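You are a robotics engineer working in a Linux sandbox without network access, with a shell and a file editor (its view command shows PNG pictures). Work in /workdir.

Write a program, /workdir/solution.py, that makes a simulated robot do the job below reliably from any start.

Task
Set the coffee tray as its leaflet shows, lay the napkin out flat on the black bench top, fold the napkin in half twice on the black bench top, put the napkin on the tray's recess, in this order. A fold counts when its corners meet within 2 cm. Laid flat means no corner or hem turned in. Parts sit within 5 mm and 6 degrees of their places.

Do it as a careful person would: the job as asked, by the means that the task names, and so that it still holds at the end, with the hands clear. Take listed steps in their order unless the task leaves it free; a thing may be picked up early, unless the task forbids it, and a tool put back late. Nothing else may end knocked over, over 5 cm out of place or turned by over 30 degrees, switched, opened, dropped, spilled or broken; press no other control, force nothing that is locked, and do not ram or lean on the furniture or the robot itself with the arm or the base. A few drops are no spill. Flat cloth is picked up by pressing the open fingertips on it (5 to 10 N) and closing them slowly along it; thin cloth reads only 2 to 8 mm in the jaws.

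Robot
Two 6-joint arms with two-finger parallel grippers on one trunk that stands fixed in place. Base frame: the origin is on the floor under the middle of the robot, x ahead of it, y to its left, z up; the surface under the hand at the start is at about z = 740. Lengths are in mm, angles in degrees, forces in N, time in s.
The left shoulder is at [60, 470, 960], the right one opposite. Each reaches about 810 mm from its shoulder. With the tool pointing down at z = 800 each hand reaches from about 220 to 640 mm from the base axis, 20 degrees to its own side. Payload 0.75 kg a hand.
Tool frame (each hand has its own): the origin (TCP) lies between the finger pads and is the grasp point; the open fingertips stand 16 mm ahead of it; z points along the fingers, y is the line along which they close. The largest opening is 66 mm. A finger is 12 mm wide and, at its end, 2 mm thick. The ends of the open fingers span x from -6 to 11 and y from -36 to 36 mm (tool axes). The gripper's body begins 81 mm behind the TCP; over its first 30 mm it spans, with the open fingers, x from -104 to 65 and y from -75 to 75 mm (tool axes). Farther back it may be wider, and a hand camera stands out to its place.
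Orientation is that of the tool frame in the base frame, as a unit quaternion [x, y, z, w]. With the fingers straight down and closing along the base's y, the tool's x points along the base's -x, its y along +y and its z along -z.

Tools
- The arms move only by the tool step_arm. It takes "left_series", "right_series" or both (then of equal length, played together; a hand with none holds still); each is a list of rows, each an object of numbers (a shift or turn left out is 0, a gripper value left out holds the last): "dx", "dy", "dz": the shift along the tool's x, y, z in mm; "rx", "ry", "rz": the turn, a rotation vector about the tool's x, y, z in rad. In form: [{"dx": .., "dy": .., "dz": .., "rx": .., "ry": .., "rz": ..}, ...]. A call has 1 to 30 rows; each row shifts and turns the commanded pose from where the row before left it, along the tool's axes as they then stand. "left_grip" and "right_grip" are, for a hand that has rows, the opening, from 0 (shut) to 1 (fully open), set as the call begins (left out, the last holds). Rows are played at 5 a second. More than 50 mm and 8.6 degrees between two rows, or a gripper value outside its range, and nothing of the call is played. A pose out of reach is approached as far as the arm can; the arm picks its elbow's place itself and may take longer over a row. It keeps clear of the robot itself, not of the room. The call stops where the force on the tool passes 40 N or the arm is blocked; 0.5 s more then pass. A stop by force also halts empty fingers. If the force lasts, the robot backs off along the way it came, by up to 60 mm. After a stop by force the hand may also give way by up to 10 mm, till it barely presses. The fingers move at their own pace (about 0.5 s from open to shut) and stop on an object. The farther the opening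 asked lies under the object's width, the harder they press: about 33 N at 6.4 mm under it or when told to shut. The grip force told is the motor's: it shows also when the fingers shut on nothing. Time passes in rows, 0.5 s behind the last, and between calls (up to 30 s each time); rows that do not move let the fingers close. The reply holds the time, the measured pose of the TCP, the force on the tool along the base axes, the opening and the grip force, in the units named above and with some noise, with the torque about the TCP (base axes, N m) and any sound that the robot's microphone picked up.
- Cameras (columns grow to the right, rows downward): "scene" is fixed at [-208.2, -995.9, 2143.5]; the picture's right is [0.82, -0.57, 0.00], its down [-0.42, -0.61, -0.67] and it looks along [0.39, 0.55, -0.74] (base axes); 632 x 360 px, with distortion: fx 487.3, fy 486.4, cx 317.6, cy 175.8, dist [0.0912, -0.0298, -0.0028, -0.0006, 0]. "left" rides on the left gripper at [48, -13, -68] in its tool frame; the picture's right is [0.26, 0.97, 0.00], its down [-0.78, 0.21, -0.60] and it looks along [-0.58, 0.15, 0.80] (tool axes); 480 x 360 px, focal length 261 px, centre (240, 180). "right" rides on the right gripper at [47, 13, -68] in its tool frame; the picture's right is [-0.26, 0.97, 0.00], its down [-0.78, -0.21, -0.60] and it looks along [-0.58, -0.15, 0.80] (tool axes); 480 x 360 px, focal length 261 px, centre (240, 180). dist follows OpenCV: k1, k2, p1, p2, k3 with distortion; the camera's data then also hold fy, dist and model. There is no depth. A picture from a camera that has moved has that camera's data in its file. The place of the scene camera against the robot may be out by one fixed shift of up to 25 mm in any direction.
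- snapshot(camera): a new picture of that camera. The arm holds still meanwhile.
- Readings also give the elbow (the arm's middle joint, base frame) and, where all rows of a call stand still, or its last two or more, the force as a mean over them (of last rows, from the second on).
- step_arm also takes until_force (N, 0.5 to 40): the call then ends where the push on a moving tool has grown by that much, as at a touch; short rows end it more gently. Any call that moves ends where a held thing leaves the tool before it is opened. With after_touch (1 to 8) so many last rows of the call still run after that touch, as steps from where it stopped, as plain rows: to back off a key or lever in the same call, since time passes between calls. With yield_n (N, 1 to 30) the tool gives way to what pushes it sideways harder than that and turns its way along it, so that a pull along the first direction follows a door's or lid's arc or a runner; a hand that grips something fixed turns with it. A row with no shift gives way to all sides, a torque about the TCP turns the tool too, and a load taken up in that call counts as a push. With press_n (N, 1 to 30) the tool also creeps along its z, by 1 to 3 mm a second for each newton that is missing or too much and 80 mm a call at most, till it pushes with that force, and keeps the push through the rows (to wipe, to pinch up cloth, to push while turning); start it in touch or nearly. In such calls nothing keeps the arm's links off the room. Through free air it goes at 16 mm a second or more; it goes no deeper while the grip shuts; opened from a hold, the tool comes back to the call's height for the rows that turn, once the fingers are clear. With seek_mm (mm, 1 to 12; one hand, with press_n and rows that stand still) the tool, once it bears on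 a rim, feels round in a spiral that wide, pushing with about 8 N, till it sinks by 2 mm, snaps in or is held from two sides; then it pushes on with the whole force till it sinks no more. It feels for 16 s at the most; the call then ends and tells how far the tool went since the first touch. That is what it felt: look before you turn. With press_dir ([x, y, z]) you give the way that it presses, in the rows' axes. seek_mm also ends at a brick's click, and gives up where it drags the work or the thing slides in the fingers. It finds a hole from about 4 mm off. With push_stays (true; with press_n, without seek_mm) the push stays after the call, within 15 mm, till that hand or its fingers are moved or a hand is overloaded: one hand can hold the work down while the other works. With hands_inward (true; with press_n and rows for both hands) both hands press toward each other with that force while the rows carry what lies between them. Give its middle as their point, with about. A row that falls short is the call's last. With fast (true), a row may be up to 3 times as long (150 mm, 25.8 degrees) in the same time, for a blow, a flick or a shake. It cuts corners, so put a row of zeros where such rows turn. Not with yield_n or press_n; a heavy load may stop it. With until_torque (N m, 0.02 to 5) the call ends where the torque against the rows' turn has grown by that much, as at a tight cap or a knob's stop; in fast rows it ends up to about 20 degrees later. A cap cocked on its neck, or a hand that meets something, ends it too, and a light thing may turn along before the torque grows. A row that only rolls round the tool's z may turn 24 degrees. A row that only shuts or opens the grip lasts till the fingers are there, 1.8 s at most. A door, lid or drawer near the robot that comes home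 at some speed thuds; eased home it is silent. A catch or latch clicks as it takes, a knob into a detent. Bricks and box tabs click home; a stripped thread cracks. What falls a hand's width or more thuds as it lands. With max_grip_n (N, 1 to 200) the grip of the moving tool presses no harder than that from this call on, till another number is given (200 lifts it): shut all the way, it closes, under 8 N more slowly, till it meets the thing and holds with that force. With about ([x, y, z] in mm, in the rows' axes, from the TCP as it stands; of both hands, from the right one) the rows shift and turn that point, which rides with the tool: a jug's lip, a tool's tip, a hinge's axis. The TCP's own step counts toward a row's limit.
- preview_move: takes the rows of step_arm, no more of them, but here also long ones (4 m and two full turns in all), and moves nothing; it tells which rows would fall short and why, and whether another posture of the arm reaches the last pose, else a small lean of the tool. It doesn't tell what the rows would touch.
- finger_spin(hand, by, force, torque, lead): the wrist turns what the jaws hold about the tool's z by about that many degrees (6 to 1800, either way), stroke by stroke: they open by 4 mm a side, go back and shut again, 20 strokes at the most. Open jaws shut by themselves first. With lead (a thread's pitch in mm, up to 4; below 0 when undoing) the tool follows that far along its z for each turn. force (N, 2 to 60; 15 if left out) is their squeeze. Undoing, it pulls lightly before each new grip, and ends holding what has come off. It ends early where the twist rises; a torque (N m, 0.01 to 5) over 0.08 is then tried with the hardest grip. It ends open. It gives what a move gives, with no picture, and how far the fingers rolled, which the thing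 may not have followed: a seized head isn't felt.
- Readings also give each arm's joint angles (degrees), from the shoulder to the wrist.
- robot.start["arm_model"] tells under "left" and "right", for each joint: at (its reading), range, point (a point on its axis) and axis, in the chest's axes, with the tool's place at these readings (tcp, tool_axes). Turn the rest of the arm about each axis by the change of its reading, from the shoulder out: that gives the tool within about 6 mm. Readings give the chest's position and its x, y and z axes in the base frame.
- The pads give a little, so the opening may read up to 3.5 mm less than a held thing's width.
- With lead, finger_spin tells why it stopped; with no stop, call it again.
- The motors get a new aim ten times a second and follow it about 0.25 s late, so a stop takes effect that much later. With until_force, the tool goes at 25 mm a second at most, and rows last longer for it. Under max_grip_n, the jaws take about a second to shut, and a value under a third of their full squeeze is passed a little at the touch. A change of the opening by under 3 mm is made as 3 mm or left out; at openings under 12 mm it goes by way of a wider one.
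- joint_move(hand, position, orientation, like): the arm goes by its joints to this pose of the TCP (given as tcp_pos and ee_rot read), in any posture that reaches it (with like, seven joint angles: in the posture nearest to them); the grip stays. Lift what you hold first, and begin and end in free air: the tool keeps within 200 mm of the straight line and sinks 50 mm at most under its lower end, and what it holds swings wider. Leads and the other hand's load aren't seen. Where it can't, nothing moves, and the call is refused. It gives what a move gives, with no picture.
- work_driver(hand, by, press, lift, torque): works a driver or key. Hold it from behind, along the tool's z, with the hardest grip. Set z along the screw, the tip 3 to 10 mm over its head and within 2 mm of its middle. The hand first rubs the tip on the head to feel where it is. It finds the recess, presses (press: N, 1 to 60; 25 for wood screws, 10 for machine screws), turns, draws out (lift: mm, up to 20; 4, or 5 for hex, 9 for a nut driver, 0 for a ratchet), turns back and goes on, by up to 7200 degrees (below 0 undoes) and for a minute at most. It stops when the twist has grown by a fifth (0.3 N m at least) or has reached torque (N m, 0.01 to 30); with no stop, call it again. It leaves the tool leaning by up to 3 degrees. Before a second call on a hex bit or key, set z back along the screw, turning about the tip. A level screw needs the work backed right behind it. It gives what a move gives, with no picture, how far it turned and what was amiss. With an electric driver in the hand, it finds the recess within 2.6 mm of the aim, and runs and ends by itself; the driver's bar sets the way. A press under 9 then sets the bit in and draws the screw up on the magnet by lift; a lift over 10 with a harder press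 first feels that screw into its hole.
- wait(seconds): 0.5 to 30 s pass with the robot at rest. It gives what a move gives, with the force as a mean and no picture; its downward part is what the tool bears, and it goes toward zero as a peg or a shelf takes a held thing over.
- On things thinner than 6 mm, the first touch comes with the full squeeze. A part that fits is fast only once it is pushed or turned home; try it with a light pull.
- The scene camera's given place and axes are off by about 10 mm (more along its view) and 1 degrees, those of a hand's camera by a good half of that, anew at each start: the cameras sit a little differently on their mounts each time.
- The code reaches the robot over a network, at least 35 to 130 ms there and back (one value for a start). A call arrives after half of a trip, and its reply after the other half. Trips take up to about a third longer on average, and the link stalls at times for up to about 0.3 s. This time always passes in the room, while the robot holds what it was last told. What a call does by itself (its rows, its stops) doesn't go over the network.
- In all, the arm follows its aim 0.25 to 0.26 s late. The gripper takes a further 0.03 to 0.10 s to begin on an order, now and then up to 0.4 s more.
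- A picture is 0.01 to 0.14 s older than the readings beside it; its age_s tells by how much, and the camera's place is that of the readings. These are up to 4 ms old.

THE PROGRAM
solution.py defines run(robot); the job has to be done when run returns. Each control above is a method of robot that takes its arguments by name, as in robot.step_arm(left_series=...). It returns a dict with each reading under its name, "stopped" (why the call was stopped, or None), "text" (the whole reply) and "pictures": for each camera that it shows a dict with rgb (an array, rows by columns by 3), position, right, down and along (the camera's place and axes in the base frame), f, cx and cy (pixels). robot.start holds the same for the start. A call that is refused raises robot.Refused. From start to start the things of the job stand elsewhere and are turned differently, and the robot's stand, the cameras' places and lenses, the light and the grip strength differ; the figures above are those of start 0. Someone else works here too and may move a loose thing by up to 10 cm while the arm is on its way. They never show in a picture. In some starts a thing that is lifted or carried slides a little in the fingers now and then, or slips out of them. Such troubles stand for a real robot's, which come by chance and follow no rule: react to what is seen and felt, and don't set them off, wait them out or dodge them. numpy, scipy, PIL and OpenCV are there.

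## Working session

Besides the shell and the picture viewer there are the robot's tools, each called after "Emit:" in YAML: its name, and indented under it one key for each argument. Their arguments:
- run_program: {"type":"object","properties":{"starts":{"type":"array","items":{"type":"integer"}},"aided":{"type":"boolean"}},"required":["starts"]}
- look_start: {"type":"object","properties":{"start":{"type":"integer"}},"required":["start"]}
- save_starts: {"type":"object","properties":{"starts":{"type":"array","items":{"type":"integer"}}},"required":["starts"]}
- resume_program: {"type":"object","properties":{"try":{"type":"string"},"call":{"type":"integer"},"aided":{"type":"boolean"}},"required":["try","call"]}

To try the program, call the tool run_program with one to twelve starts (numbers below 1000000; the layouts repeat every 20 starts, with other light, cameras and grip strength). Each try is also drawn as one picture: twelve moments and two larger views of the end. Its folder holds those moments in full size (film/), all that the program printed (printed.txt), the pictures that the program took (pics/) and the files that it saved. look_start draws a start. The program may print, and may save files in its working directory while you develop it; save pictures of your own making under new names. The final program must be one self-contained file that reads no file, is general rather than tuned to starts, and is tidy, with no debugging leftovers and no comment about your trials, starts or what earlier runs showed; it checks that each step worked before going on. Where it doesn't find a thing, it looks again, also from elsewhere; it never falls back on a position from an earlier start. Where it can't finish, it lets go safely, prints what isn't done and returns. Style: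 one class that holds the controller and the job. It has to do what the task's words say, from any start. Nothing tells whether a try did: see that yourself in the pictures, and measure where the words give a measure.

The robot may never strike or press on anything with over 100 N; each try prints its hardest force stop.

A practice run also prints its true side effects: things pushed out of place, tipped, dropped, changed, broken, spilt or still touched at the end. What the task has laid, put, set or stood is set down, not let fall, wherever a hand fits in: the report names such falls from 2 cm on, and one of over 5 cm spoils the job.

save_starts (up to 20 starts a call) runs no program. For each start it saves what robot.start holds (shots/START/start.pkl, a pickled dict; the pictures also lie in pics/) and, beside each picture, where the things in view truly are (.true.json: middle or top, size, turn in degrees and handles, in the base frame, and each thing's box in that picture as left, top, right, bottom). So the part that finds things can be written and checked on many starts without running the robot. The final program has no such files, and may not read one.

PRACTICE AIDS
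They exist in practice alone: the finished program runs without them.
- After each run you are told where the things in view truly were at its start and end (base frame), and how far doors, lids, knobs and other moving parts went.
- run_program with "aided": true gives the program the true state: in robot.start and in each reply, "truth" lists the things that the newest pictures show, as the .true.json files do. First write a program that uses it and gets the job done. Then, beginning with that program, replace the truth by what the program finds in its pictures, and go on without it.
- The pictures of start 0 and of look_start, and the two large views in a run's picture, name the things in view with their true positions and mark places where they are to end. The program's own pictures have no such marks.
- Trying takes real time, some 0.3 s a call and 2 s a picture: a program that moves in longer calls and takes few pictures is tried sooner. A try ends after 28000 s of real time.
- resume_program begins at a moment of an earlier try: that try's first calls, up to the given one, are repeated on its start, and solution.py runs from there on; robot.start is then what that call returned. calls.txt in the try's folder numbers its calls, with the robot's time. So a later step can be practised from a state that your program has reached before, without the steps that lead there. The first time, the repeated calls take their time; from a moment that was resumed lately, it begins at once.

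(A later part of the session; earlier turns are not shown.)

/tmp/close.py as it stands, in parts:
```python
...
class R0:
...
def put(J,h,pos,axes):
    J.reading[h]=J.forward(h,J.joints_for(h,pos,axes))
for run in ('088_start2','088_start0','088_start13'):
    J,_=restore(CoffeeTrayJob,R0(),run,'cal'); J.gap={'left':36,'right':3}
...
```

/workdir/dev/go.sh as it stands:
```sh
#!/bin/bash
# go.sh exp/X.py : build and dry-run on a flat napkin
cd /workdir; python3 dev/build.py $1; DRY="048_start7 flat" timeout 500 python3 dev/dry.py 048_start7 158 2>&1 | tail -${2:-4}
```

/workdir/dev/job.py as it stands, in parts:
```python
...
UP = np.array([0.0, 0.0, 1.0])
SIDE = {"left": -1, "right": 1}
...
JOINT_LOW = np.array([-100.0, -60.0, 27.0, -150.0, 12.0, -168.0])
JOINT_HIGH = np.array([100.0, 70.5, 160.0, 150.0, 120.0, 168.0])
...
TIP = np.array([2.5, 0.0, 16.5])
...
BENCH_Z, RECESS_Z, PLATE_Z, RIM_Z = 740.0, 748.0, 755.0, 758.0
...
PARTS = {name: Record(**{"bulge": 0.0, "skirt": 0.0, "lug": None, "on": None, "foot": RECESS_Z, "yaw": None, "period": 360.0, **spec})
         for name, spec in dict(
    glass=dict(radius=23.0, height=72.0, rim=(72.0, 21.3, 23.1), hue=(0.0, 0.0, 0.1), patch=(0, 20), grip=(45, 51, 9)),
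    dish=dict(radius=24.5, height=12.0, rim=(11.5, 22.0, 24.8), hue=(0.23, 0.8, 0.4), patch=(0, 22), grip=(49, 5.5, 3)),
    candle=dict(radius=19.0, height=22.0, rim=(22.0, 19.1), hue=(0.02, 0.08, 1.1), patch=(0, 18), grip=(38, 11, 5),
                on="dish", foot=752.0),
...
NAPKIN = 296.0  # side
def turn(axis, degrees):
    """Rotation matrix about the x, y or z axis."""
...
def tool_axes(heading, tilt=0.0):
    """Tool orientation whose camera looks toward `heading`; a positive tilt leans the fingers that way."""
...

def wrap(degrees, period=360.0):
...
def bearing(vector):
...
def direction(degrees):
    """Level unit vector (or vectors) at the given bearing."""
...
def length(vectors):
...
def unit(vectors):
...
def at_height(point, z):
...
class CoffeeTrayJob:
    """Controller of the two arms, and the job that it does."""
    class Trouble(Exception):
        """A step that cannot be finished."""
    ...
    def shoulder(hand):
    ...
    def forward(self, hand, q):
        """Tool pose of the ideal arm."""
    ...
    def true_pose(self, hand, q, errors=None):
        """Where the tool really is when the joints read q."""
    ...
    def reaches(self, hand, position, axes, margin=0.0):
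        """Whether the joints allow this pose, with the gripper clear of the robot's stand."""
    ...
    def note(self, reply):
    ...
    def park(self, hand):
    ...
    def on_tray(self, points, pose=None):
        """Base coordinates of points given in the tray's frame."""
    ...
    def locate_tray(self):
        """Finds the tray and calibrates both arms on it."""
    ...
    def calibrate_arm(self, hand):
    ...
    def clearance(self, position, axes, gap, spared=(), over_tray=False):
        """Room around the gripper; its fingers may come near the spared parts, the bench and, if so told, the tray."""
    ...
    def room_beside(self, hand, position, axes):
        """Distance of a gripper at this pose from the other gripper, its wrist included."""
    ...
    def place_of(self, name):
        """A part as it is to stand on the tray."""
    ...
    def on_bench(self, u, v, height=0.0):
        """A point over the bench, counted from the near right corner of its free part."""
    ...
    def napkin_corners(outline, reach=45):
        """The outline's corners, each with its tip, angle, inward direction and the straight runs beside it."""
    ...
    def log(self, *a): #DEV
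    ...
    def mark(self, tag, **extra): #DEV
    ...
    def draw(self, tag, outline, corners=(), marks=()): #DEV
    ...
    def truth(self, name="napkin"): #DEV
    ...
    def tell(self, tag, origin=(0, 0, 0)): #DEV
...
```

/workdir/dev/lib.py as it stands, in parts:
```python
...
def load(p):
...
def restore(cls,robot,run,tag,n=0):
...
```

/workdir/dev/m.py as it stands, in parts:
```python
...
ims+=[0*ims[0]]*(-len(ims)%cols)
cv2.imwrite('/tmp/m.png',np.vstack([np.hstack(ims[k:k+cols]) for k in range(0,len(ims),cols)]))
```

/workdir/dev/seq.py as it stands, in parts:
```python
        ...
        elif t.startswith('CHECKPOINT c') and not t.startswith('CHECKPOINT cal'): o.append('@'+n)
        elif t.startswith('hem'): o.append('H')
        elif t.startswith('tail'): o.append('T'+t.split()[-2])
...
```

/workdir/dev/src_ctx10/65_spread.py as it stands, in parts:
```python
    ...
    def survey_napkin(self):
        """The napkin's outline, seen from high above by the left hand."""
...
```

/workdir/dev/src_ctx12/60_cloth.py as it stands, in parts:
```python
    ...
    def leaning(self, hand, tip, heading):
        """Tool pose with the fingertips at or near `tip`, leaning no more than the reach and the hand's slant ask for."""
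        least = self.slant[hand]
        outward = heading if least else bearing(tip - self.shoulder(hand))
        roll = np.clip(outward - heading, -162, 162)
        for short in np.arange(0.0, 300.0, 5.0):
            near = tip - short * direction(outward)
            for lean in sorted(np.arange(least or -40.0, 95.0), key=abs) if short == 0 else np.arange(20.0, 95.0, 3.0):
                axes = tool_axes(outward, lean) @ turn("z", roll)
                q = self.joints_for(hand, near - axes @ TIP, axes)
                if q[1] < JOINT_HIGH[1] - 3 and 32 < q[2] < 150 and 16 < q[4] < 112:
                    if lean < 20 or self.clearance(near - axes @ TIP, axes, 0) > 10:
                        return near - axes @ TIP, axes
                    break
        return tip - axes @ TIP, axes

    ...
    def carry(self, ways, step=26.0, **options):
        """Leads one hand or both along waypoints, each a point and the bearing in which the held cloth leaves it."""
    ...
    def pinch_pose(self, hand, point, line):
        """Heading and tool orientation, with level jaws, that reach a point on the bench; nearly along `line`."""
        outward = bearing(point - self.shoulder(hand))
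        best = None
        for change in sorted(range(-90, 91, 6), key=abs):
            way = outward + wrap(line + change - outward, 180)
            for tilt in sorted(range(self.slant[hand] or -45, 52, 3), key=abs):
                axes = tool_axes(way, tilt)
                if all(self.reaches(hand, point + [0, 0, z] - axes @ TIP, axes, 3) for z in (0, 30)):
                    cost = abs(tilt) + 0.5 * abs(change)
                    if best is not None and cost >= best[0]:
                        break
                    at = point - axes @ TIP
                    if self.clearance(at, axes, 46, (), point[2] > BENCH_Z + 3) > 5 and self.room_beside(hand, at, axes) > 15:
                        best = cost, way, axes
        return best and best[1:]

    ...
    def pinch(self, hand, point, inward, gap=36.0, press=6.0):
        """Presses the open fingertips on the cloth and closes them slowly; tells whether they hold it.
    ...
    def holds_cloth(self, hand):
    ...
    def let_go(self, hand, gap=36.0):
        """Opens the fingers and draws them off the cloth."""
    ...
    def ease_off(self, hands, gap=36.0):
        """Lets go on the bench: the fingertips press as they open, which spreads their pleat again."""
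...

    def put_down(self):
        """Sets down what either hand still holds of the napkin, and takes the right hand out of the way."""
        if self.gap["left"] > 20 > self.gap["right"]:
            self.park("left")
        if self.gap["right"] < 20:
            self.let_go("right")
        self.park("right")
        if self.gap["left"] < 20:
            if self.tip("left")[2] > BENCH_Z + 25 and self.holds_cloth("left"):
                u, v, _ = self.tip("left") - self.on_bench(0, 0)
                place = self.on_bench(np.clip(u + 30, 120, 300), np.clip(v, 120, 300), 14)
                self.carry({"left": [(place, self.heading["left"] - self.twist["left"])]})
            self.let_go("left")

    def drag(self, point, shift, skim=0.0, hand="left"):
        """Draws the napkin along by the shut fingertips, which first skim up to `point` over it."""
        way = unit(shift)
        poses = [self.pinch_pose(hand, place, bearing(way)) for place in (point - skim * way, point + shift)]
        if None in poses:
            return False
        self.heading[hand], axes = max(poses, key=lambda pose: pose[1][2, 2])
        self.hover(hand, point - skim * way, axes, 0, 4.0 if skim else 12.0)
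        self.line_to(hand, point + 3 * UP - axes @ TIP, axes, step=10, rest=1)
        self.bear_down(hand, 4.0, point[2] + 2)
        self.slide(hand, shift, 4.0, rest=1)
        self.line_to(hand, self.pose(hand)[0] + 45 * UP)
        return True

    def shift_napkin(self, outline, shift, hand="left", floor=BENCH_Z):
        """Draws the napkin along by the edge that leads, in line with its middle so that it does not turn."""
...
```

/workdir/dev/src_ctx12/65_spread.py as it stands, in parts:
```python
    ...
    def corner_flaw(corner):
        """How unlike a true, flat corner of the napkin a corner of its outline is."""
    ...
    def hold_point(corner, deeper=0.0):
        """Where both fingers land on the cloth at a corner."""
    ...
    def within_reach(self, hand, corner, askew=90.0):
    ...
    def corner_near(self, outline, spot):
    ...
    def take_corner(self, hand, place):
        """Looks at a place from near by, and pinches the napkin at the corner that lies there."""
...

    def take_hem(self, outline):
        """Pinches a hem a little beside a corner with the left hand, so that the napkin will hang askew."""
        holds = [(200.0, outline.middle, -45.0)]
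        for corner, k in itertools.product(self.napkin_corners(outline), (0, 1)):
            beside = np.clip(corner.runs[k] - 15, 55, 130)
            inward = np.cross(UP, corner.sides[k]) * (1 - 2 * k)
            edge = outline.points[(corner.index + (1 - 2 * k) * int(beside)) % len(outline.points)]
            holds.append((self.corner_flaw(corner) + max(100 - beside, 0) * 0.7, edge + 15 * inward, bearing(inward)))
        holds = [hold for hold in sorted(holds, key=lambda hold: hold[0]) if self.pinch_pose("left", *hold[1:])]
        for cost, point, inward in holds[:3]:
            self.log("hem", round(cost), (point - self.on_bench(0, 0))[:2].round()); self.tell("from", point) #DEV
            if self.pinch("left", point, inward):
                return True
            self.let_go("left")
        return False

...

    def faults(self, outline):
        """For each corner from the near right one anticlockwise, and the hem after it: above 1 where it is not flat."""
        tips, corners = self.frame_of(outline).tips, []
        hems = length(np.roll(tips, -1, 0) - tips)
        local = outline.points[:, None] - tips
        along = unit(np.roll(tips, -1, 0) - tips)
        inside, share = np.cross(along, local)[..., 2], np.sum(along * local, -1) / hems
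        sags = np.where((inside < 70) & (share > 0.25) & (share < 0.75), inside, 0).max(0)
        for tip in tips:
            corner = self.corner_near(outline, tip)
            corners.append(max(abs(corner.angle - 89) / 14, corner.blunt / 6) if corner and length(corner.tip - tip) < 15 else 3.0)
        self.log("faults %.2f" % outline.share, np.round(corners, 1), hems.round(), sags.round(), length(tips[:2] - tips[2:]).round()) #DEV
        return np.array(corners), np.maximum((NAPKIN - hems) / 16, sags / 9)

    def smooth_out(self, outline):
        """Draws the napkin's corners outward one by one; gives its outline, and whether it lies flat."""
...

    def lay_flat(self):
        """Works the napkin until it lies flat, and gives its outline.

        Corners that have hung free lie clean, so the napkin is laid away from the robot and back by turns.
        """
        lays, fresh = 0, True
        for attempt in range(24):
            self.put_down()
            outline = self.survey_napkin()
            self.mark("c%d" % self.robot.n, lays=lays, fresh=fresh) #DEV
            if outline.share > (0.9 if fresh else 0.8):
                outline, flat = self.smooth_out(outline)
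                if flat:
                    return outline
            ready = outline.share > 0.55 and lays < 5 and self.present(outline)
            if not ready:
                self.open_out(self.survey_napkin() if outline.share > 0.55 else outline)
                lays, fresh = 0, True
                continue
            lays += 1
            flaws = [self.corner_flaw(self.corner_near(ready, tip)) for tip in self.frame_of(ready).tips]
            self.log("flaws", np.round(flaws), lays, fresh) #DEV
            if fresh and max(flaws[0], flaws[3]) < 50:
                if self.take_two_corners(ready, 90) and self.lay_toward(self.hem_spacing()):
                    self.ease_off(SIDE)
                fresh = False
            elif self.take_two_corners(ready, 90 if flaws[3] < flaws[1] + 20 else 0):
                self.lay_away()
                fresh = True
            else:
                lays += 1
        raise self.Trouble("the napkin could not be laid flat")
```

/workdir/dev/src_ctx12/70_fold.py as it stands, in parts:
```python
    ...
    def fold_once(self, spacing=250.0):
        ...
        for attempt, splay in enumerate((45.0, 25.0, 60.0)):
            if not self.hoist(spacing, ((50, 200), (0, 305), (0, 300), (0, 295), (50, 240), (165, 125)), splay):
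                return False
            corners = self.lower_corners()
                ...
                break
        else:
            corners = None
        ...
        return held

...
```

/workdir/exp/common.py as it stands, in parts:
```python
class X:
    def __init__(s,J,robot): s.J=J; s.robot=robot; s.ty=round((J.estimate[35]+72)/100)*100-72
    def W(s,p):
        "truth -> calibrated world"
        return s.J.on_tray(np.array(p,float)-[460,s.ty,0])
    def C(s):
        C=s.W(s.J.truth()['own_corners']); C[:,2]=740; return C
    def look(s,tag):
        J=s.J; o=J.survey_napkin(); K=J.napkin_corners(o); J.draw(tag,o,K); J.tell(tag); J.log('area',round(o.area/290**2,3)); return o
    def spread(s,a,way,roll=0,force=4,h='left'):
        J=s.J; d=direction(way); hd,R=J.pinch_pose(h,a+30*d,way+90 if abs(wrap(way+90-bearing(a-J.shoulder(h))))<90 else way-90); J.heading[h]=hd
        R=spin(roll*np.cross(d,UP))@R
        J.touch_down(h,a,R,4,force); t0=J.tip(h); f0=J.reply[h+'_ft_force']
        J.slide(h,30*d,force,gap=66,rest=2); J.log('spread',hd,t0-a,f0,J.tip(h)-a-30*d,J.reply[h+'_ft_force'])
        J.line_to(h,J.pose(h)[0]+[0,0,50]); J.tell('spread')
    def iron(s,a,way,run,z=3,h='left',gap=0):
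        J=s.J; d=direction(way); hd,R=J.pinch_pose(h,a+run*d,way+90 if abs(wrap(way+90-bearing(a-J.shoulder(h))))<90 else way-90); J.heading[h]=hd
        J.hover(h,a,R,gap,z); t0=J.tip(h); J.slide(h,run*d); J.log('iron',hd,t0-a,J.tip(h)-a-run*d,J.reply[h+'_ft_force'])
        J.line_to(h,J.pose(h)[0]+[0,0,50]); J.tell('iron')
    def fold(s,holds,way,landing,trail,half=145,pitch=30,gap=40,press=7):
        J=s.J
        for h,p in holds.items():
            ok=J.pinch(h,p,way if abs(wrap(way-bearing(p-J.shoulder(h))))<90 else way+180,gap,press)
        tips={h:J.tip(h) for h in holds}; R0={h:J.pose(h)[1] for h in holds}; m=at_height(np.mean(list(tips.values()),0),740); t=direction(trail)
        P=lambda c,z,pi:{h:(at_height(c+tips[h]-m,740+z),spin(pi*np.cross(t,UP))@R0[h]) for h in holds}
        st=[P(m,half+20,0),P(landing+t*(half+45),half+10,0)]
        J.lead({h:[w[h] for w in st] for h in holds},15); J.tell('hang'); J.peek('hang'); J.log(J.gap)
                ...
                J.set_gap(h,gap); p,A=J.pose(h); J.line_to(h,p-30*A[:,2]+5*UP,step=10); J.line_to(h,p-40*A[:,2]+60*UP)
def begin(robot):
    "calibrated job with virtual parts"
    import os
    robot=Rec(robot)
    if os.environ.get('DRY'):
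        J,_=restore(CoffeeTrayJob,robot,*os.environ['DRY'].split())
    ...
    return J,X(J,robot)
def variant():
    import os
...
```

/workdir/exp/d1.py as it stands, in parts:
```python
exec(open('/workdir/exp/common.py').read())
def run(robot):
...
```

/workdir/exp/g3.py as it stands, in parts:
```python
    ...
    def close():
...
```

```bash
cd /workdir; python3 - <<'E'
import re
s=open('src/65_spread.py').read()
a=s.index('    def take_hem(self'); b=s.index('    def faults(self')
new='''    def home(self):
        """The place on the bench (u, v) where the right hand best holds the napkin's near right corner."""
        v = np.clip(95 - self.on_bench(0, 0)[1], 30, 85)
        return min(45, v - 4), v

    def trail_out(self, outline):
        """Lifts the napkin by its best corner and lays it out at length, with its lowest corner toward the right hand."""
        holds = [(self.hold_point(c), bearing(c.inward)) for c in sorted(self.napkin_corners(outline), key=self.corner_flaw)]
        holds = [hold for hold in holds + [(outline.middle, -45.0)] if self.pinch_pose("left", *hold)]
        for point, inward in holds[:2]:
            self.log("kite", (point - self.on_bench(0, 0))[:2].round()); self.tell("from", point) #DEV
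            if self.pinch("left", point, inward):
                spot = self.on_bench(*self.home()) - [50, 45, 0]
                rise = [(point + 70 * UP, inward), (at_height(0.5 * (point + self.on_bench(140, 160)), BENCH_Z + 430), 220)]
                stroke = ((15, 450), (0, 415), (0, 350), (65, 340), (400, 25), (415, 15))
                self.carry({"left": rise + [(spot + run * direction(40) + z * UP, 220) for run, z in stroke]}, rest=1)
                self.let_go("left")
                return
            self.let_go("left")

    def offered_corner(self, outline):
        """The best of the clean corners that point toward the right hand and show a good length of hem; or None."""
        corners = [c for c in self.napkin_corners(outline)
                   if self.corner_flaw(c) < 24 and max(c.runs) > 100 and abs(wrap(bearing(c.inward) - 45)) < 65]
        return min(corners, key=lambda c: self.corner_flaw(c) + 0.1 * length(c.tip - self.on_bench(0, 0)), default=None)

    def tow(self, outline, corner):
        """Draws the napkin along until a corner of it lies at the right hand's home."""
        shift = self.on_bench(*self.home()) - self.hold_point(corner)
        self.log("tow", shift.round()) #DEV
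        if unit(shift) @ corner.inward < 0.2:
            return self.drag(corner.tip + 22 * corner.inward, shift)
        return self.shift_napkin(outline, shift)

    def hem_hold(self, outline, side):
        """The last good hold on the hem that runs from the right hand's corner to its left (side 1) or right; or None."""
        origin = at_height(self.tip("right"), BENCH_Z) - 28 * direction(self.heading["right"] - self.twist["right"])
        count = len(outline.points)
        indices = (length(outline.points - origin).argmin() - side * np.arange(count * 2 // 3)) % count
        points = outline.points[indices]
        reach = length(points - origin)
        clear = np.flatnonzero(reach > 60 + 0.6 * (self.tip("right")[2] - BENCH_Z))
        if not len(clear):
            return None
        detour = (np.arange(len(points)) - reach)[clear[0]:]
        last = clear[0] + np.argmax(np.append(detour > detour[0] + 22, True))
        along = unit(points - np.roll(points, 20, 0))
        straight = np.flatnonzero((np.sum(along * unit(points - origin), 1) > 0.9)[:last] & (reach[:last] < NAPKIN + 15))
        if not len(straight) or straight[-1] < 32:
            return None
        end = straight[-1] - 6
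        corner = self.corner_near(outline, points[end])
        if corner and corner.angle < 125 and length(corner.tip - points[end]) < 22:
            point, inward = self.hold_point(corner), bearing(corner.inward)
        else:
            inward = bearing(along[end - 4]) - 90 * side
            point = points[end - 12] + 15 * direction(inward)
        span = length(point - self.tip("right"))
        return Record(point=point, inward=inward, side=side, span=span,
                      whole=bool(span > 205 and corner and length(corner.tip - point) < 40 and self.corner_flaw(corner) < 30))

    # ---------------------------------------------------------------- laying the napkin flat

    def hoist(self, spacing, stroke, inward):
        """Lifts the napkin with both hands, and leads the right hand through a stroke with the left one beside it.

        A row of the stroke holds u, v, the height and the bearing of the left hand.  `inward` gives, for the right and
        the left hand, the angle from that bearing at which the cloth leaves it.
        """
        left, right = self.tip("left"), self.tip("right")
        line = stroke[0][3] + wrap(bearing(left - right) - stroke[0][3])
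        first = np.r_[(right - self.on_bench(0, 0))[:2], stroke[0][2], line]
        ways = {"right": [], "left": []}
        for u, v, z, line in [*np.linspace(first, stroke[0], 2 + int(abs(line - stroke[0][3]) / 25)), *stroke[1:]]:
            position, axes = self.leaning("right", self.on_bench(u, v, z), line + inward[0] + self.twist["right"])
            ways["right"].append((position + axes @ TIP, line + inward[0]))
            ways["left"].append((position + axes @ TIP + spacing * direction(line), line + inward[1]))
        self.carry(ways, rest=1)
        return all(map(self.holds_cloth, SIDE))

    def farthest(self, way):
        """How far from its home the right hand can carry the hanging napkin along a bearing."""
        for run in range(330, 0, -10):
            tip = self.on_bench(*self.home(), 300) + run * direction(way)
            if length(tip - self.shoulder("right")) < 792:
                return run

    def lay_toward(self, spacing, inward=-135.0):
        """Lays the napkin down toward the robot, held at the near right corner and on the hem to the left of it."""
        (u, v), far, more = self.home(), self.farthest(0), 0.4 * (243 - spacing)
        stroke = ((far - 70, 325 + more), (far, 300 + more), (far, 295 + more / 2), (far, 290), (far - 50, 240), (30, 12), (0, 4))
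        self.log("LAY toward", round(spacing), self.gap) #DEV
        return self.hoist(spacing, [(u + run, v, z, 90.0) for run, z in stroke], (-45.0, inward))

    def lay_sideways(self, spacing, inward):
        """Lays the napkin down toward the tray, held at the near right corner and on the hem beyond it."""
        (u, v), far, more = self.home(), self.farthest(90), 0.4 * (243 - spacing)
        stroke = ((50, 325 + more), (0, 300 + more), (0, 295 + more / 2), (0, 290), (50, 240), (150, 135), (245, 40))
        self.log("LAY sideways", round(spacing), self.gap) #DEV
        rows = [(u, v + far - run, z) for run, z in stroke]
        return self.hoist(spacing, [(*row, np.degrees(np.arcsin(np.clip((25 - row[1]) / spacing, 0, 0.7)))) for row in rows],
                          (45.0, inward))

    def open_out(self):
        """Hangs and lays the napkin by each hem of the corner that the right hand holds, in turn.

        The hem that has hung free lies clean, so the left hand's hold moves out to the neighbouring corners.
        """
        last = None
        for _ in range(7):
            outline = self.survey_napkin()
            if not self.holds_cloth("right") or last and last.whole and last.side > 0 and outline.share > 0.84:
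                return
            holds = [hold for side in (1, -1) if (hold := self.hem_hold(outline, side)) and hold.span > 75]
            self.log("holds", [(h.side, round(h.span), h.whole) for h in holds]); self.draw("holds", outline, marks=[h.point for h in holds]) #DEV
            holds = [hold for hold in holds if not last or hold.side != last.side or hold.span > last.span + 30]
            for hold in sorted(holds, key=lambda hold: -hold.span - 60 * hold.whole * (hold.side > 0)):
                self.slant["right"] = 28 if hold.span < 170 else 0
                if self.slant["right"]:
                    self.carry({"right": [(self.tip("right") + 3 * UP, self.heading["right"] - self.twist["right"])]})
                self.tell("hold", hold.point) #DEV
                if self.pinch("left", hold.point, hold.inward):
                    break
                self.put_down(["left"])
            else:
                return
            between = self.tip("left") - self.tip("right")
            spacing, inward = min(243.0, length(between) + 20 * hold.whole), wrap(hold.inward - bearing(between))
            (self.lay_toward if hold.side > 0 else self.lay_sideways)(spacing, -135.0 * hold.side if hold.whole else inward)
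            self.tell("laid", self.on_bench(0, 0)) #DEV
            self.put_down(["left"])
            last = hold

'''
s=s[:a]+new+s[b:]
a=s.index('    def lay_flat(self')
s=s[:a]+'''    def lay_flat(self):
        """Works the napkin until it lies flat, and gives its outline."""
        fresh = True
        for attempt in range(24):
            self.put_down()
            outline = self.survey_napkin()
            self.mark("c%d" % self.robot.n) #DEV
            if outline.share > 0.84:
                outline, flat = self.smooth_out(outline)
                if flat:
                    return outline
            corner = self.offered_corner(outline)
            if not (corner and fresh):
                self.trail_out(outline)
                fresh = True
            elif not self.within_reach("right", corner, 30):
                fresh = self.tow(outline, corner)
            else:
                if self.take_corner("right", corner.tip):
                    self.tell("first", self.tip("right")) #DEV
                    self.open_out()
                self.slant["right"], fresh = 0, False
        raise self.Trouble("the napkin could not be laid flat")
'''
open('src/65_spread.py','w').write(s)

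s=open('src/60_cloth.py').read()
s=s.replace('''        outward = heading if least else bearing(tip - self.shoulder(hand))
''','''        outward = bearing(tip - self.shoulder(hand))
''').replace("self.clearance(near - axes @ TIP, axes, 0) > 10","self.clearance(near - axes @ TIP, axes, 0) > 4")
s=s.replace('''        for change in sorted(range(-90, 91, 6), key=abs):
            way = outward + wrap(line + change - outward, 180)
            for tilt in sorted(range(self.slant[hand] or -45, 52, 3), key=abs):
                axes = tool_axes(way, tilt)
                if all(self.reaches(hand, point + [0, 0, z] - axes @ TIP, axes, 3) for z in (0, 30)):
                    cost = abs(tilt) + 0.5 * abs(change)
                    if best is not None and cost >= best[0]:
                        break
                    at = point - axes @ TIP
                    if self.clearance(at, axes, 46, (), point[2] > BENCH_Z + 3) > 5 and self.room_beside(hand, at, axes) > 15:
                        best = cost, way, axes
''','''        for change, reverse in itertools.product(sorted(range(-90, 91, 6), key=abs), (0, 180)):
            way = outward + wrap(wrap(line + change - outward, 180) + reverse)
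            for tilt in sorted(range(-45, 52, 3), key=abs) if abs(way - outward) < 145 else ():
                axes, cost = tool_axes(way, tilt), abs(tilt) + 0.5 * abs(change) + reverse / 9
                if best is not None and cost >= best[0]:
                    break
                at = point - axes @ TIP
                if (all(self.reaches(hand, at + z * UP, axes, 3) for z in (0, 30)) and self.room_beside(hand, at, axes) > 12
                        and self.clearance(at, axes, 46, (), point[2] > BENCH_Z + 3) > 5):
                    best = cost, way, axes
''')
a=s.index('    def put_down(self'); b=s.index('    def drag(self')
s=s[:a]+'''    def put_down(self, hands=("left", "right")):
        """Sets down what these hands still hold of the napkin; the right hand then goes out of the way."""
        for hand in hands:
            if self.gap[hand] < 20:
                if self.holds_cloth(hand) and self.tip(hand)[2] < BENCH_Z + 20:
                    self.ease_off([hand])
                else:
                    self.let_go(hand)
        if "right" in hands:
            self.park("right")

'''+s[b:]
open('src/60_cloth.py','w').write(s)

s=open('src/70_fold.py').read()
s=s.replace('''            if not self.hoist(spacing, ((50, 200), (0, 305), (0, 300), (0, 295), (50, 240), (165, 125)), splay):
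''','''            stroke = ((50, 200), (0, 305), (0, 300), (0, 295), (50, 240), (165, 125))
            if not self.hoist(spacing, [(u, self.home()[1], z, 90.0) for u, z in stroke], (-splay, splay - 180)):
''')
open('src/70_fold.py','w').write(s)

s=open('exp/common.py').read()
a=s.index('def begin(robot)')
s='''class X:
    def __init__(s,J,robot): s.J=J; s.robot=robot; s.ty=round((J.estimate[35]+72)/100)*100-72
    def W(s,p):
        "truth -> calibrated world"
        return s.J.on_tray(np.array(p,float)-[460,s.ty,0])
    def tc(s): return s.W(s.J.truth()['own_corners'])
    def uv(s,tag):
        J=s.J; o=J.on_bench(0,0); t=J.truth(); J.log(tag,(s.tc()-o).round().astype(int).tolist(),t['lies_open'],t['top_z']-740,'tips',[(J.tip(h)-o).round().astype(int).tolist() for h in('right','left')],[J.gap[h] for h in('right','left')])
def begin(robot):
    "calibrated job with virtual parts"
    import os,json
    robot=Rec(robot)
    if os.environ.get('DRY'):
        J,_=restore(CoffeeTrayJob,robot,*os.environ['DRY'].split())
        return J,X(J,robot)
    key=lambda s:'%.0f %.0f %.0f'%tuple(np.round(s['pictures']['scene']['position']))
    known=json.load(open('/workdir/dev/cal.json'))
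    if key(robot.start) in known:
        J,_=restore(CoffeeTrayJob,robot,known[key(robot.start)],'cal'); J.note(robot.start); J.command=dict(J.reading); J.adrift=set(SIDE); J.heading={}
        J.park('right')
    else:
        J=CoffeeTrayJob(robot); J.locate_tray()
        for h in SIDE: J.calibrate_arm(h); J.park(h)
        J.done=list(PARTS); J.parts={n:J.place_of(n) for n in PARTS}; J.mark('cal')
    return J,X(J,robot)
'''+s[s.index('def variant()'):]
import shutil; shutil.copy('exp/common.py','exp/common_old.py'); open('exp/common.py','w').write(s)
E
cat > dev/calmap.py <<'E'
import glob,json,pickle,numpy as np
out={}
for f in sorted(glob.glob('/workdir/runs/0[89]*/ck_cal.pkl')+glob.glob('/workdir/runs/1*/ck_cal.pkl')):
    d=f.split('/')[-2]; s=pickle.load(open(f.replace('ck_cal','log'),'rb'))[2]
    out['%.0f %.0f %.0f'%tuple(np.round(s['pictures']['scene']['position']))]=d
json.dump(out,open('/workdir/dev/cal.json','w')); print(len(out),sorted(int(d.split('start')[1]) for d in out.values()))
E
python3 dev/calmap.py
cat > exp/n2.py <<'E'
exec(open('/workdir/exp/common.py').read())
class Budget(Exception): pass
LIMIT=[170]
_survey=CoffeeTrayJob.survey_napkin
def survey(J):
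    o=_survey(J)
    if J.robot.n>LIMIT[0]: raise Budget()
    return o
CoffeeTrayJob.survey_napkin=survey
def run(robot):
    import traceback
    J,x=begin(robot); J.log('TY',x.ty)
    try: J.lay_flat(); J.mark('flat%d'%J.robot.n); J.log('RESULT flat')
    except Budget: J.log('RESULT budget')
    except Exception: J.log('RESULT',traceback.format_exc()[-600:])
E
python3 - <<'E'
s=open('/workdir/exp/n2.py').read().replace("try: J.lay_flat()","import os\n    if os.environ.get('DRY'): J.smooth_out=lambda o:(o,False); LIMIT[0]=120\n    try: J.lay_flat()")
open('/workdir/exp/n2.py','w').write(s)
E
dev/go.sh exp/n2.py; grep -v TRUTH /tmp/dry/log.txt | cut -c1-170 | head -50; python3 -V
```

```text
12 [0, 1, 2, 3, 4, 5, 7, 10, 11, 12, 13, 33]
dry ok: calls 4 rows 18 cpu 0
 325.6 #0 TY -172
 325.6 #4 RESULT ~~~~^^
  File "/workdir/solution.py", line 1841, in lay_flat
    self.mark("c%d" % self.robot.n) #DEV
    ~~~~~~~~~^^^^^^^^^^^^^^^^^^^^^^
  File "/workdir/solution.py", line 2028, in mark
    save(self, self.robot, tag, **extra) #DEV
    ~~~~^^^^^^^^^^^^^^^^^^^^^^^^^^^^^^^^
  File "/workdir/dev/lib.py", line 100, in save
    pickle.dump((st,extra),open(f'ck_{tag}.pkl','wb')); robot.note('ck',est=J.estimate,cov=J.covariance,mount=J.mount); J.log('CHECKPOINT',tag,'call',robot.n)
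    ~~~~~~~~~~~^^^^^^^^^^^^^^^^^^^^^^^^^^^^^^^^^^^^^^^
AttributeError: Can't get local object 'run.<locals>.<lambda>'

Python 3.13.15
```

```bash
cd /workdir; sed -i 's/J.smooth_out=lambda o:(o,False)/CoffeeTrayJob.smooth_out=lambda J,o:(o,False)/' exp/n2.py; dev/go.sh exp/n2.py; grep -v TRUTH /tmp/dry/log.txt | cut -c1-170 | head -50; cat dev/surveys.py
```

```text
dry ok: calls 124 rows 1093 cpu 3
 325.6 #0 TY -172
 325.6 #4 CHECKPOINT c4 call 4
 325.6 #6 corner right [19. 28.] 92 [182, 299] 6
 325.6 #15 press right 36.0 [ 0.08  4.04 -5.46] [0, 0, 36.68987216500852] 47 47 0
 325.6 #17 firm right 2 [ 0.08  4.04 -5.46] [0, 0, 36.68987216500852] 47 47 0
 325.6 #21 holds [(1, 247, True), (-1, 110, False)]
 325.6 #26 press left 36.0 [ 0.17  1.33 -0.12] [0, 0, 20.312514496374774] -47 -47 0
 325.6 #28 firm left 2 [ 0.17  1.33 -0.12] [0, 0, 20.312514496374092] -47 -47 0
 325.6 #28 LAY toward 243 {'left': 2, 'right': 2}
 325.6 #38 holds [(1, 202, False), (-1, 119, False)]
 325.6 #46 press left 36.0 [-2.09  3.23 -5.43] [0, 0, 34.081193607236514] 132 -48 0
 325.6 #48 firm left 2 [-2.09  3.23 -5.43] [0, 0, 34.08119360723447] 132 -48 0
 325.6 #48 LAY sideways 116 {'left': 2, 'right': 2}
 325.6 #56 holds [(1, 207, True), (-1, 86, False)]
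 325.6 #61 press left 36.0 [-0.46  2.41  3.41] [0, 0, 9.712566342608284] -47 -47 0
 325.6 #63 firm left 2 [-0.46  2.41  3.41] [0, 0, 9.712566342606237] -47 -47 0
 325.6 #63 LAY toward 228 {'left': 2, 'right': 2}
 325.6 #73 holds [(1, 203, False), (-1, 121, False)]
 325.6 #81 press left 36.0 [-3.14  4.26 -4.86] [0, 0, 32.40028618327517] 131 -49 0
 325.6 #83 firm left 2 [-3.14  4.26 -4.86] [0, 0, 32.400286183273124] 131 -49 0
 325.6 #83 LAY sideways 118 {'left': 2, 'right': 2}
 325.6 #91 holds [(1, 208, True), (-1, 87, False)]
 325.6 #96 press left 36.0 [-0.86  2.96  3.77] [0, 0, 8.621974554736767] -47 -47 0
 325.6 #98 firm left 2 [-0.86  2.96  3.77] [0, 0, 8.621974554733697] -47 -47 0
 325.6 #98 LAY toward 230 {'left': 2, 'right': 2}
 325.6 #108 holds [(1, 205, False), (-1, 120, False)]
 325.6 #114 press left 36.0 [-2.91  3.78 -2.37] [0, 0, 24.82252005479654] 132 -48 0
 325.6 #116 firm left 2 [-2.91  3.78 -2.37] [0, 0, 24.822520054793813] 132 -48 0
 325.6 #116 LAY sideways 116 {'left': 2, 'right': 2}
 325.6 #124 RESULT budget
"surveys.py RUN... : re-computes the surveys' outlines with truth -> /tmp/surv.pkl"
import sys,glob,re; sys.path.insert(0,'/workdir/dev')
from replay import *
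from lib import restore
out=[]
for d in [d for a in sys.argv[1:] for d in sorted(glob.glob('/workdir/runs/%s*'%a))]:
    run=d.split('/')[-1]; L=load(d+'/log.pkl'); txt=open(d+'/log.txt').read()
    class R: start=L[0][2]; note=lambda *a,**k:None
    J,_=restore(CoffeeTrayJob,R(),run,'cal'); ty=round((J.estimate[35]+72)/100)*100-72
    want={int(m):k for m,k in re.findall(r'map_(\d+)_(survey|nearr|nearl)',' '.join(glob.glob(d+'/map_*')))}
    n=0; V=[]
    for name,kw,r in L:
        if name=='note': continue
        n+=name!='start'
        if 'left_tcp_pos' in r: J.note(r)
        if name=='snapshot' and n>41:
            V=V[-1:]+[J.napkin_view(J.make_view(kw['camera'],r['pictures'][kw['camera']]))]
            t=next((t for t in r.get('truth') or [] if t['name']=='napkin'),None)
            if n in want and t:
                o=J.napkin_outline(V if want[n]=='survey' else V[-1:])
                if o: out.append(dict(run=run,n=n,kind=want[n],o=o,C=J.on_tray(np.array(t['own_corners'])-[460,ty,0]),open=t['lies_open'],mosaic=J.mosaic.astype(np.uint8),g0=J.picture[1][0,0],gx=J.picture[1][1,0]-J.picture[1][0,0],gy=J.picture[1][0,1]-J.picture[1][0,0],origin=J.on_bench(0,0),tips={h:J.tip(h) for h in SIDE},gap=dict(J.gap)))
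pickle.dump(out,open('/tmp/surv.pkl','wb')); print(len(out))
```

```bash
cd /workdir; ls -la /tmp/surv.pkl; cat > /tmp/hh.py <<'E'
exec(open('/tmp/close.py').read().split('for run in')[0])
S=[s for s in pickle.load(open('/tmp/surv.pkl','rb')) if s['kind']=='survey' and s['gap']['right']<15]
print(len(S)); ims=[]
for s in S[:24]:
    J,_=restore(CoffeeTrayJob,R0(),s['run'],'cal'); J.tip=lambda h:s['tips'][h]; J.heading={'right':45}; J.twist={'right':0}
    im=(s['mosaic'][...,::-1]*1.3).clip(0,255).astype(np.uint8).copy()
    px=lambda p:(int((p-s['g0'])@s['gy']),int((p-s['g0'])@s['gx']))
    for c in s['C']: cv2.circle(im,px(c),5,(0,255,0),1)
    cv2.circle(im,px(s['tips']['right']),4,(255,255,255),-1)
    for side in (1,-1):
        h=J.hem_hold(s['o'],side)
        if h: cv2.circle(im,px(h.point),5,(255,0,0) if h.whole else (255,255,0),-1); cv2.line(im,px(h.point),px(h.point+25*direction(h.inward)),(255,255,0),2)
    ims.append(cv2.resize(im[20:450,70:490],None,fx=.6,fy=.6,interpolation=cv2.INTER_AREA))
cv2.imwrite('/tmp/m.png',np.vstack([np.hstack(ims[k:k+6]) for k in range(0,24,6)]))
# closeness along the strokes
for run in ('088_start2','088_start0'):
  for side in (1,-1):
    for sp in (80,100,130,175):
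        J,_=restore(CoffeeTrayJob,R0(),run,'cal'); J.gap={'left':3,'right':3}; J.slant['right']=28*(sp<170); J.log=lambda *a:0
        A=J.on_bench(*J.home(),3); put(J,'right',*J.leaning('right',A,45)); J.heading={'right':45}; J.twist={'right':0}
        line=45+45*side; P=at_height(A+sp*direction(line),740); inward=line-90*side
        pp=J.pinch_pose('left',P,inward)
        if not pp: print(run,side,sp,None); continue
        J.heading['left']=pp[0]; J.twist['left']=wrap(pp[0]-inward); put(J,'left',P-pp[1]@TIP,pp[1])
        def follow(paths,**k):
            r=[];lim=[]
            for ql,qr in zip(paths['left'],paths['right']):
                J.reading['right']=J.forward('right',qr); r.append(J.room_beside('left',*J.true_pose('left',ql))); lim+= [h[0]+str(k) for h,q in (('left',ql),('right',qr)) for k in np.flatnonzero((q<JOINT_LOW)|(q>JOINT_HIGH))]
            print(run,side,sp,'heading',round(pp[0]),'tilt',round(np.degrees(np.arccos(-pp[1][2,2]))),'room',np.round(np.minimum(r,99)[::4]).astype(int),set(lim))
        J.follow=follow
        (J.lay_toward if side>0 else J.lay_sideways)(sp,-90*side)
E
python3 /tmp/hh.py
```

```text
-rw-r--r-- 1 agent agent 368093493 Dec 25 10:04 /tmp/surv.pkl
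37
088_start2 1 80 heading 30 tilt 3 room [ 4  1  7  6  4  9 13 17 22 18 12  4  6  0  9] {'r3'}
088_start2 1 100 heading 0 tilt 0 room [21 15 16 15 15 18 24 30 35 28 20 12 16 17 23] {'r3'}
088_start2 1 130 heading 0 tilt 0 room [48 45 39 38 37 37 50 58 63 56 39 30 34 47 50] {'r3'}
088_start2 1 175 heading 0 tilt 0 room [29 27 25 27 41 59 91 99 99 76 41 28 26 29] set()
088_start2 -1 80 heading 36 tilt 0 room [15  0  0  0  0  0 10 30 29  6  0  0  0] {'r3'}
088_start2 -1 100 heading -90 tilt 0 room [ 7  0  0  0  0  0 17 23 23  5  0  0  0] {'r3'}
088_start2 -1 130 heading -90 tilt 0 room [34  1 18 10  0  0 38 50 50 18 12 14 16] {'r3'}
088_start2 -1 175 heading -90 tilt 9 room [22 23 19 15  5 39 63 83 54 36 29 27 26] set()
088_start0 1 80 heading 30 tilt 6 room [12 10  9  7  9 11 13 18 21 15 12  8  4  6  6] set()
088_start0 1 100 heading 0 tilt 0 room [19 17 16 15 17 19 23 31 33 23 17 15 16 20] set()
088_start0 1 130 heading 0 tilt 0 room [43 41 40 38 43 45 49 57 60 50 44 36 37 40] set()
088_start0 1 175 heading 0 tilt 0 room [36 33 37 50 73 86 90 98 93 86 62 43 36 35] set()
088_start0 -1 80 heading 36 tilt 24 room [12  9  5  0  0  4 23 33 14  0  0  0  7] set()
088_start0 -1 100 heading -42 tilt 12 room [12 11 10  8  0 10 26 29 11  0  0 12 15] set()
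088_start0 -1 130 heading -90 tilt 0 room [17 17 16 16 11 22 49 50 34 13 16 26 30] set()
088_start0 -1 175 heading -90 tilt 0 room [30 31 31 32 39 55 79 74 45 28 32 29] set()
```

View /tmp/m.png

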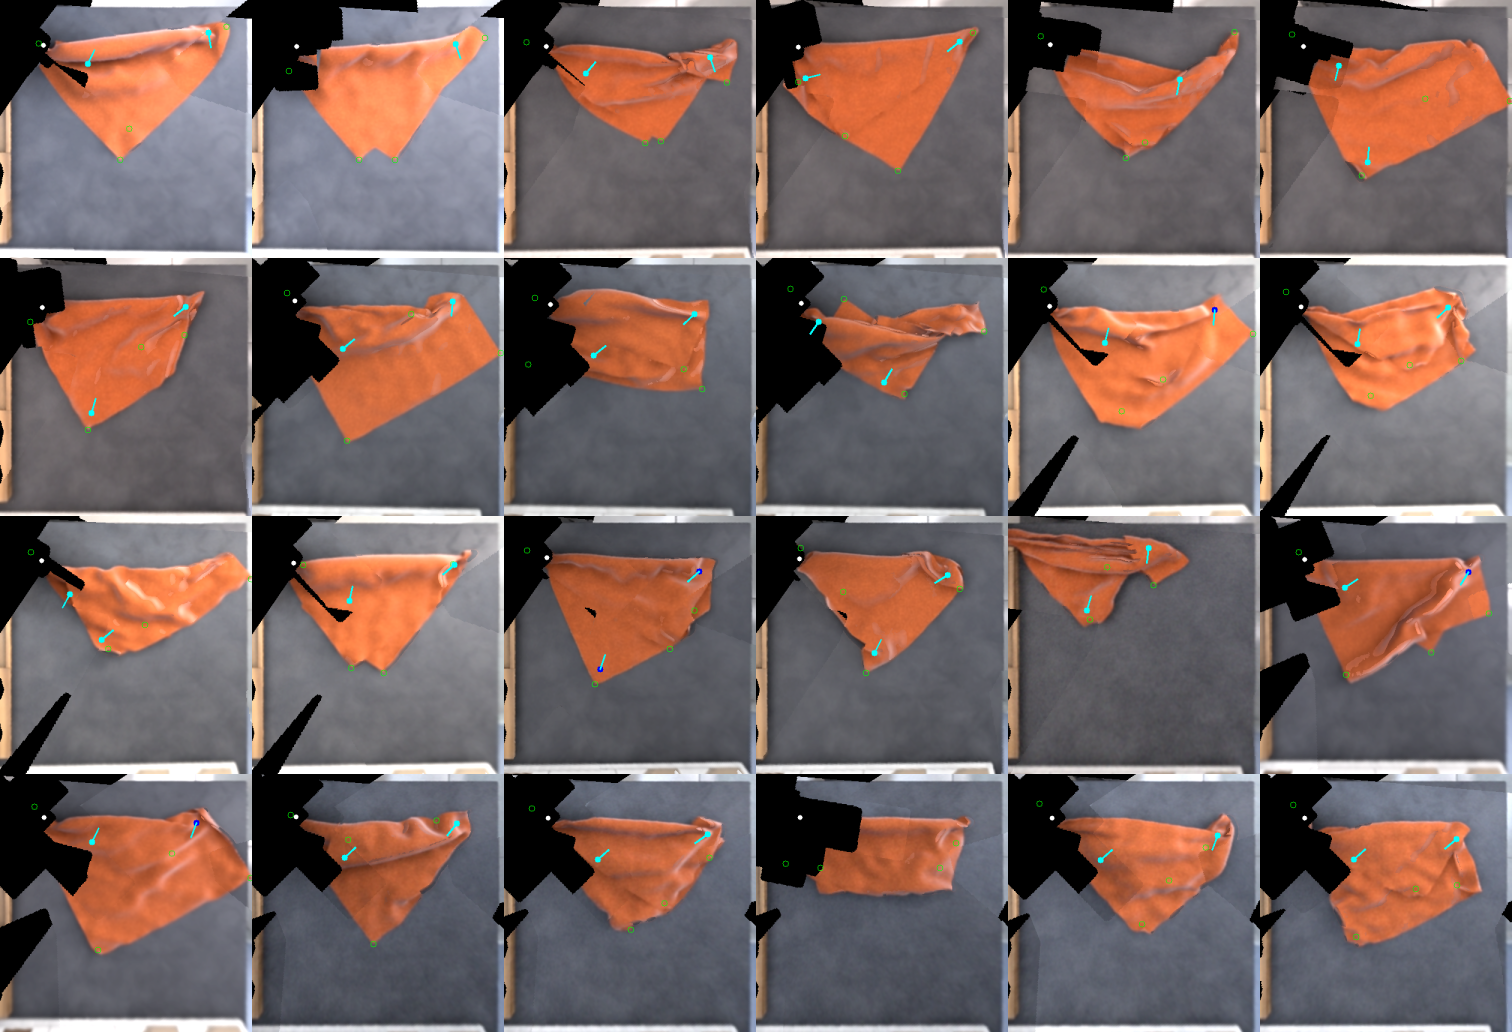

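```bash
cd /workdir; python3 - <<'E'
s=open('src/60_cloth.py').read()
s=s.replace('''        least = self.slant[hand]
''','').replace('''            for lean in sorted(np.arange(least or -40.0, 95.0), key=abs) if short == 0 else np.arange(20.0, 95.0, 3.0):
''','''            for lean in leans if short == 0 else np.arange(20.0, 95.0, 3.0):
''').replace('''        roll = np.clip(outward - heading, -162, 162)
''','''        roll = np.clip(outward - heading, -162, 162)
        leans = sorted(np.arange(-40.0, 95.0), key=lambda lean: abs(lean - self.slant[hand]))
''').replace('''                if q[1] < JOINT_HIGH[1] - 3 and 32 < q[2] < 150 and 16 < q[4] < 112:
                    if lean < 20 or self.clearance(near - axes @ TIP, axes, 0) > 4:
                        return near - axes @ TIP, axes
                    break
''','''                if q[1] < JOINT_HIGH[1] - 3 and 32 < q[2] < 150 and abs(q[3]) < 90 and 16 < q[4] < 112:
                    if lean < 20 or self.clearance(near - axes @ TIP, axes, 0) > 4:
                        return near - axes @ TIP, axes
                    if lean > self.slant[hand]:
                        break
''')
open('src/60_cloth.py','w').write(s)
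s=open('src/65_spread.py').read()
s=s.replace('''        clear = np.flatnonzero(reach > 60 + 0.6 * (self.tip("right")[2] - BENCH_Z))
        if not len(clear):
            return None
        detour = (np.arange(len(points)) - reach)[clear[0]:]
        last = clear[0] + np.argmax(np.append(detour > detour[0] + 22, True))
        along = unit(points - np.roll(points, 20, 0))
        straight = np.flatnonzero((np.sum(along * unit(points - origin), 1) > 0.9)[:last] & (reach[:last] < NAPKIN + 15))
        if not len(straight) or straight[-1] < 32:
            return None
        end = straight[-1] - 6
''','''        out = np.argmax(reach > 130)
        first = np.flatnonzero(((reach < 60 + 0.6 * height) | ~outline.sighted[indices])[:out])
        if not len(first):
            return None
        detour = (np.arange(len(points)) - reach)[first[-1]:]
        last = first[-1] + np.argmax(np.append(detour > detour[0] + 22, True))
        along = unit(points - np.roll(points, 20, 0))
        straight = (np.sum(along * unit(points - origin), 1) > 0.9) & (reach < NAPKIN + 15)
        end = max(np.flatnonzero(straight[:last]).max(initial=0) - 6, out + 5)
''').replace('''        origin = at_height(self.tip("right"), BENCH_Z) - 28 * direction(self.heading["right"] - self.twist["right"])
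        count = len(outline.points)
''','''        origin = at_height(self.tip("right"), BENCH_Z) - 28 * direction(self.heading["right"] - self.twist["right"])
        count, height = len(outline.points), self.tip("right")[2] - BENCH_Z
''').replace("corner.angle < 125 and length(corner.tip - points[end]) < 22:","corner.angle < 125 and length(corner.tip - points[end]) < 22 and reach[end] > 150:")
s=s.replace('''        last = None
        for _ in range(7):
''','''        last, self.slant["right"] = None, 28
        self.carry({"right": [(self.tip("right") + 3 * UP, self.heading["right"] - self.twist["right"])]})
        for _ in range(7):
''').replace('''                self.slant["right"] = 28 if hold.span < 170 else 0
                if self.slant["right"]:
                    self.carry({"right": [(self.tip("right") + 3 * UP, self.heading["right"] - self.twist["right"])]})
''','').replace("and hold.span > 75]","and hold.span > 118 - 32 * side]")
s=s.replace("if self.corner_flaw(c) < 24 and max(c.runs) > 100 and abs","if self.corner_flaw(c) < 22 and abs")
s=s.replace('''        fresh = True
        for attempt in range(24):''','''        fresh = getattr(self, "direct", False)
        for attempt in range(24):''')
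open('src/65_spread.py','w').write(s)
s=open('exp/n2.py').read().replace("J.log('TY',x.ty)","J.direct=int(abs(robot.start['pictures']['scene']['position'][0]))%3==0; J.log('TY',x.ty,J.direct)")
open('exp/n2.py','w').write(s)
s=open('dev/seq.py').read()
s=s.replace("elif t.startswith('hem'): o.append('H')","elif t.startswith('kite'): o.append('K')\n        elif t.startswith('tow'): o.append('tow')\n        elif t.startswith('TRUTH first') or t.startswith('TRUTH hold') or t.startswith('TRUTH from'): C=eval(t[t.index('[['):t.index(']]')+2]); D=[int((c[0]**2+c[1]**2)**.5) for c in C]; o.append('(c%d:%d)'%(D.index(min(D)),min(D)))")
open('dev/seq.py','w').write(s)
E
python3 dev/build.py; python3 /tmp/hh.py | grep -v ' -1 80\| -1 100\| 1 80'; sed -i 's/for sp in (80,100,130,175)/for sp in (90,150)/;s/J.slant\[.right.\]=28\*(sp<170)/J.slant["right"]=28/' /tmp/hh.py; python3 /tmp/hh.py;  dev/go.sh exp/n2.py; grep RESULT -A8 /tmp/dry/log.txt; python3 -c "
import json
for k,v in json.load(open('dev/cal.json')).items(): print(v[9:],int(abs(float(k.split()[0])))%3==0,end='; ')"
```

```text
37
088_start2 1 100 heading 0 tilt 0 room [19 17 16 15 15 18 24 30 35 28 20 12 16 19 21] set()
088_start2 1 130 heading 0 tilt 0 room [40 40 39 38 37 37 50 58 63 56 39 30 34 37 38] set()
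088_start2 1 175 heading 0 tilt 0 room [29 27 25 27 41 59 91 99 99 76 41 28 26 29] set()
088_start2 -1 130 heading -90 tilt 0 room [19 19 18 10  0  0 38 50 50 18 12 14 16] set()
088_start2 -1 175 heading -90 tilt 9 room [22 23 19 15  5 39 63 83 54 36 29 27 26] set()
088_start0 1 100 heading 0 tilt 0 room [19 17 16 15 17 19 23 31 33 23 17 15 16 20] set()
088_start0 1 130 heading 0 tilt 0 room [43 41 40 38 43 45 49 57 60 50 44 36 37 40] set()
088_start0 1 175 heading 0 tilt 0 room [36 33 37 50 73 86 90 98 93 86 62 43 36 35] set()
088_start0 -1 130 heading -90 tilt 0 room [17 17 16 16 11 22 49 50 34 13 16 26 30] set()
088_start0 -1 175 heading -90 tilt 0 room [30 31 31 32 39 55 79 74 45 28 32 29] set()
37
088_start2 1 90 heading 24 tilt 3 room [13 12 11 10 10 12 16 23 27 20 13 10 11 12 12] set()
088_start2 1 150 heading 0 tilt 0 room [53 52 51 50 49 50 69 77 77 59 42 46 49 51] set()
088_start2 -1 90 heading 36 tilt 18 room [12 11  8  0  0  0 17 37 25  5  0  0  0] set()
088_start2 -1 150 heading -90 tilt 3 room [30 30 28 21  4 23 52 65 32 24 24 27] set()
088_start0 1 90 heading 24 tilt 3 room [13 12 11 10 12 13 16 23 24 16 14 10 11 13] set()
088_start0 1 150 heading 0 tilt 0 room [56 54 52 51 59 64 68 76 70 63 51 49 53 54] set()
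088_start0 -1 90 heading 36 tilt 21 room [13 11  7  0  0 12 30 37 14  0  0  5 11] set()
088_start0 -1 150 heading -90 tilt 0 room [28 28 28 27 24 45 68 50 27 25 34 40] set()
dry ok: calls 126 rows 860 cpu 2
 325.6 #126 RESULT budget
0 False; 1 True; 10 False; 11 False; 12 True; 13 False; 2 True; 3 True; 33 False; 4 False; 5 False; 7 True; 
```

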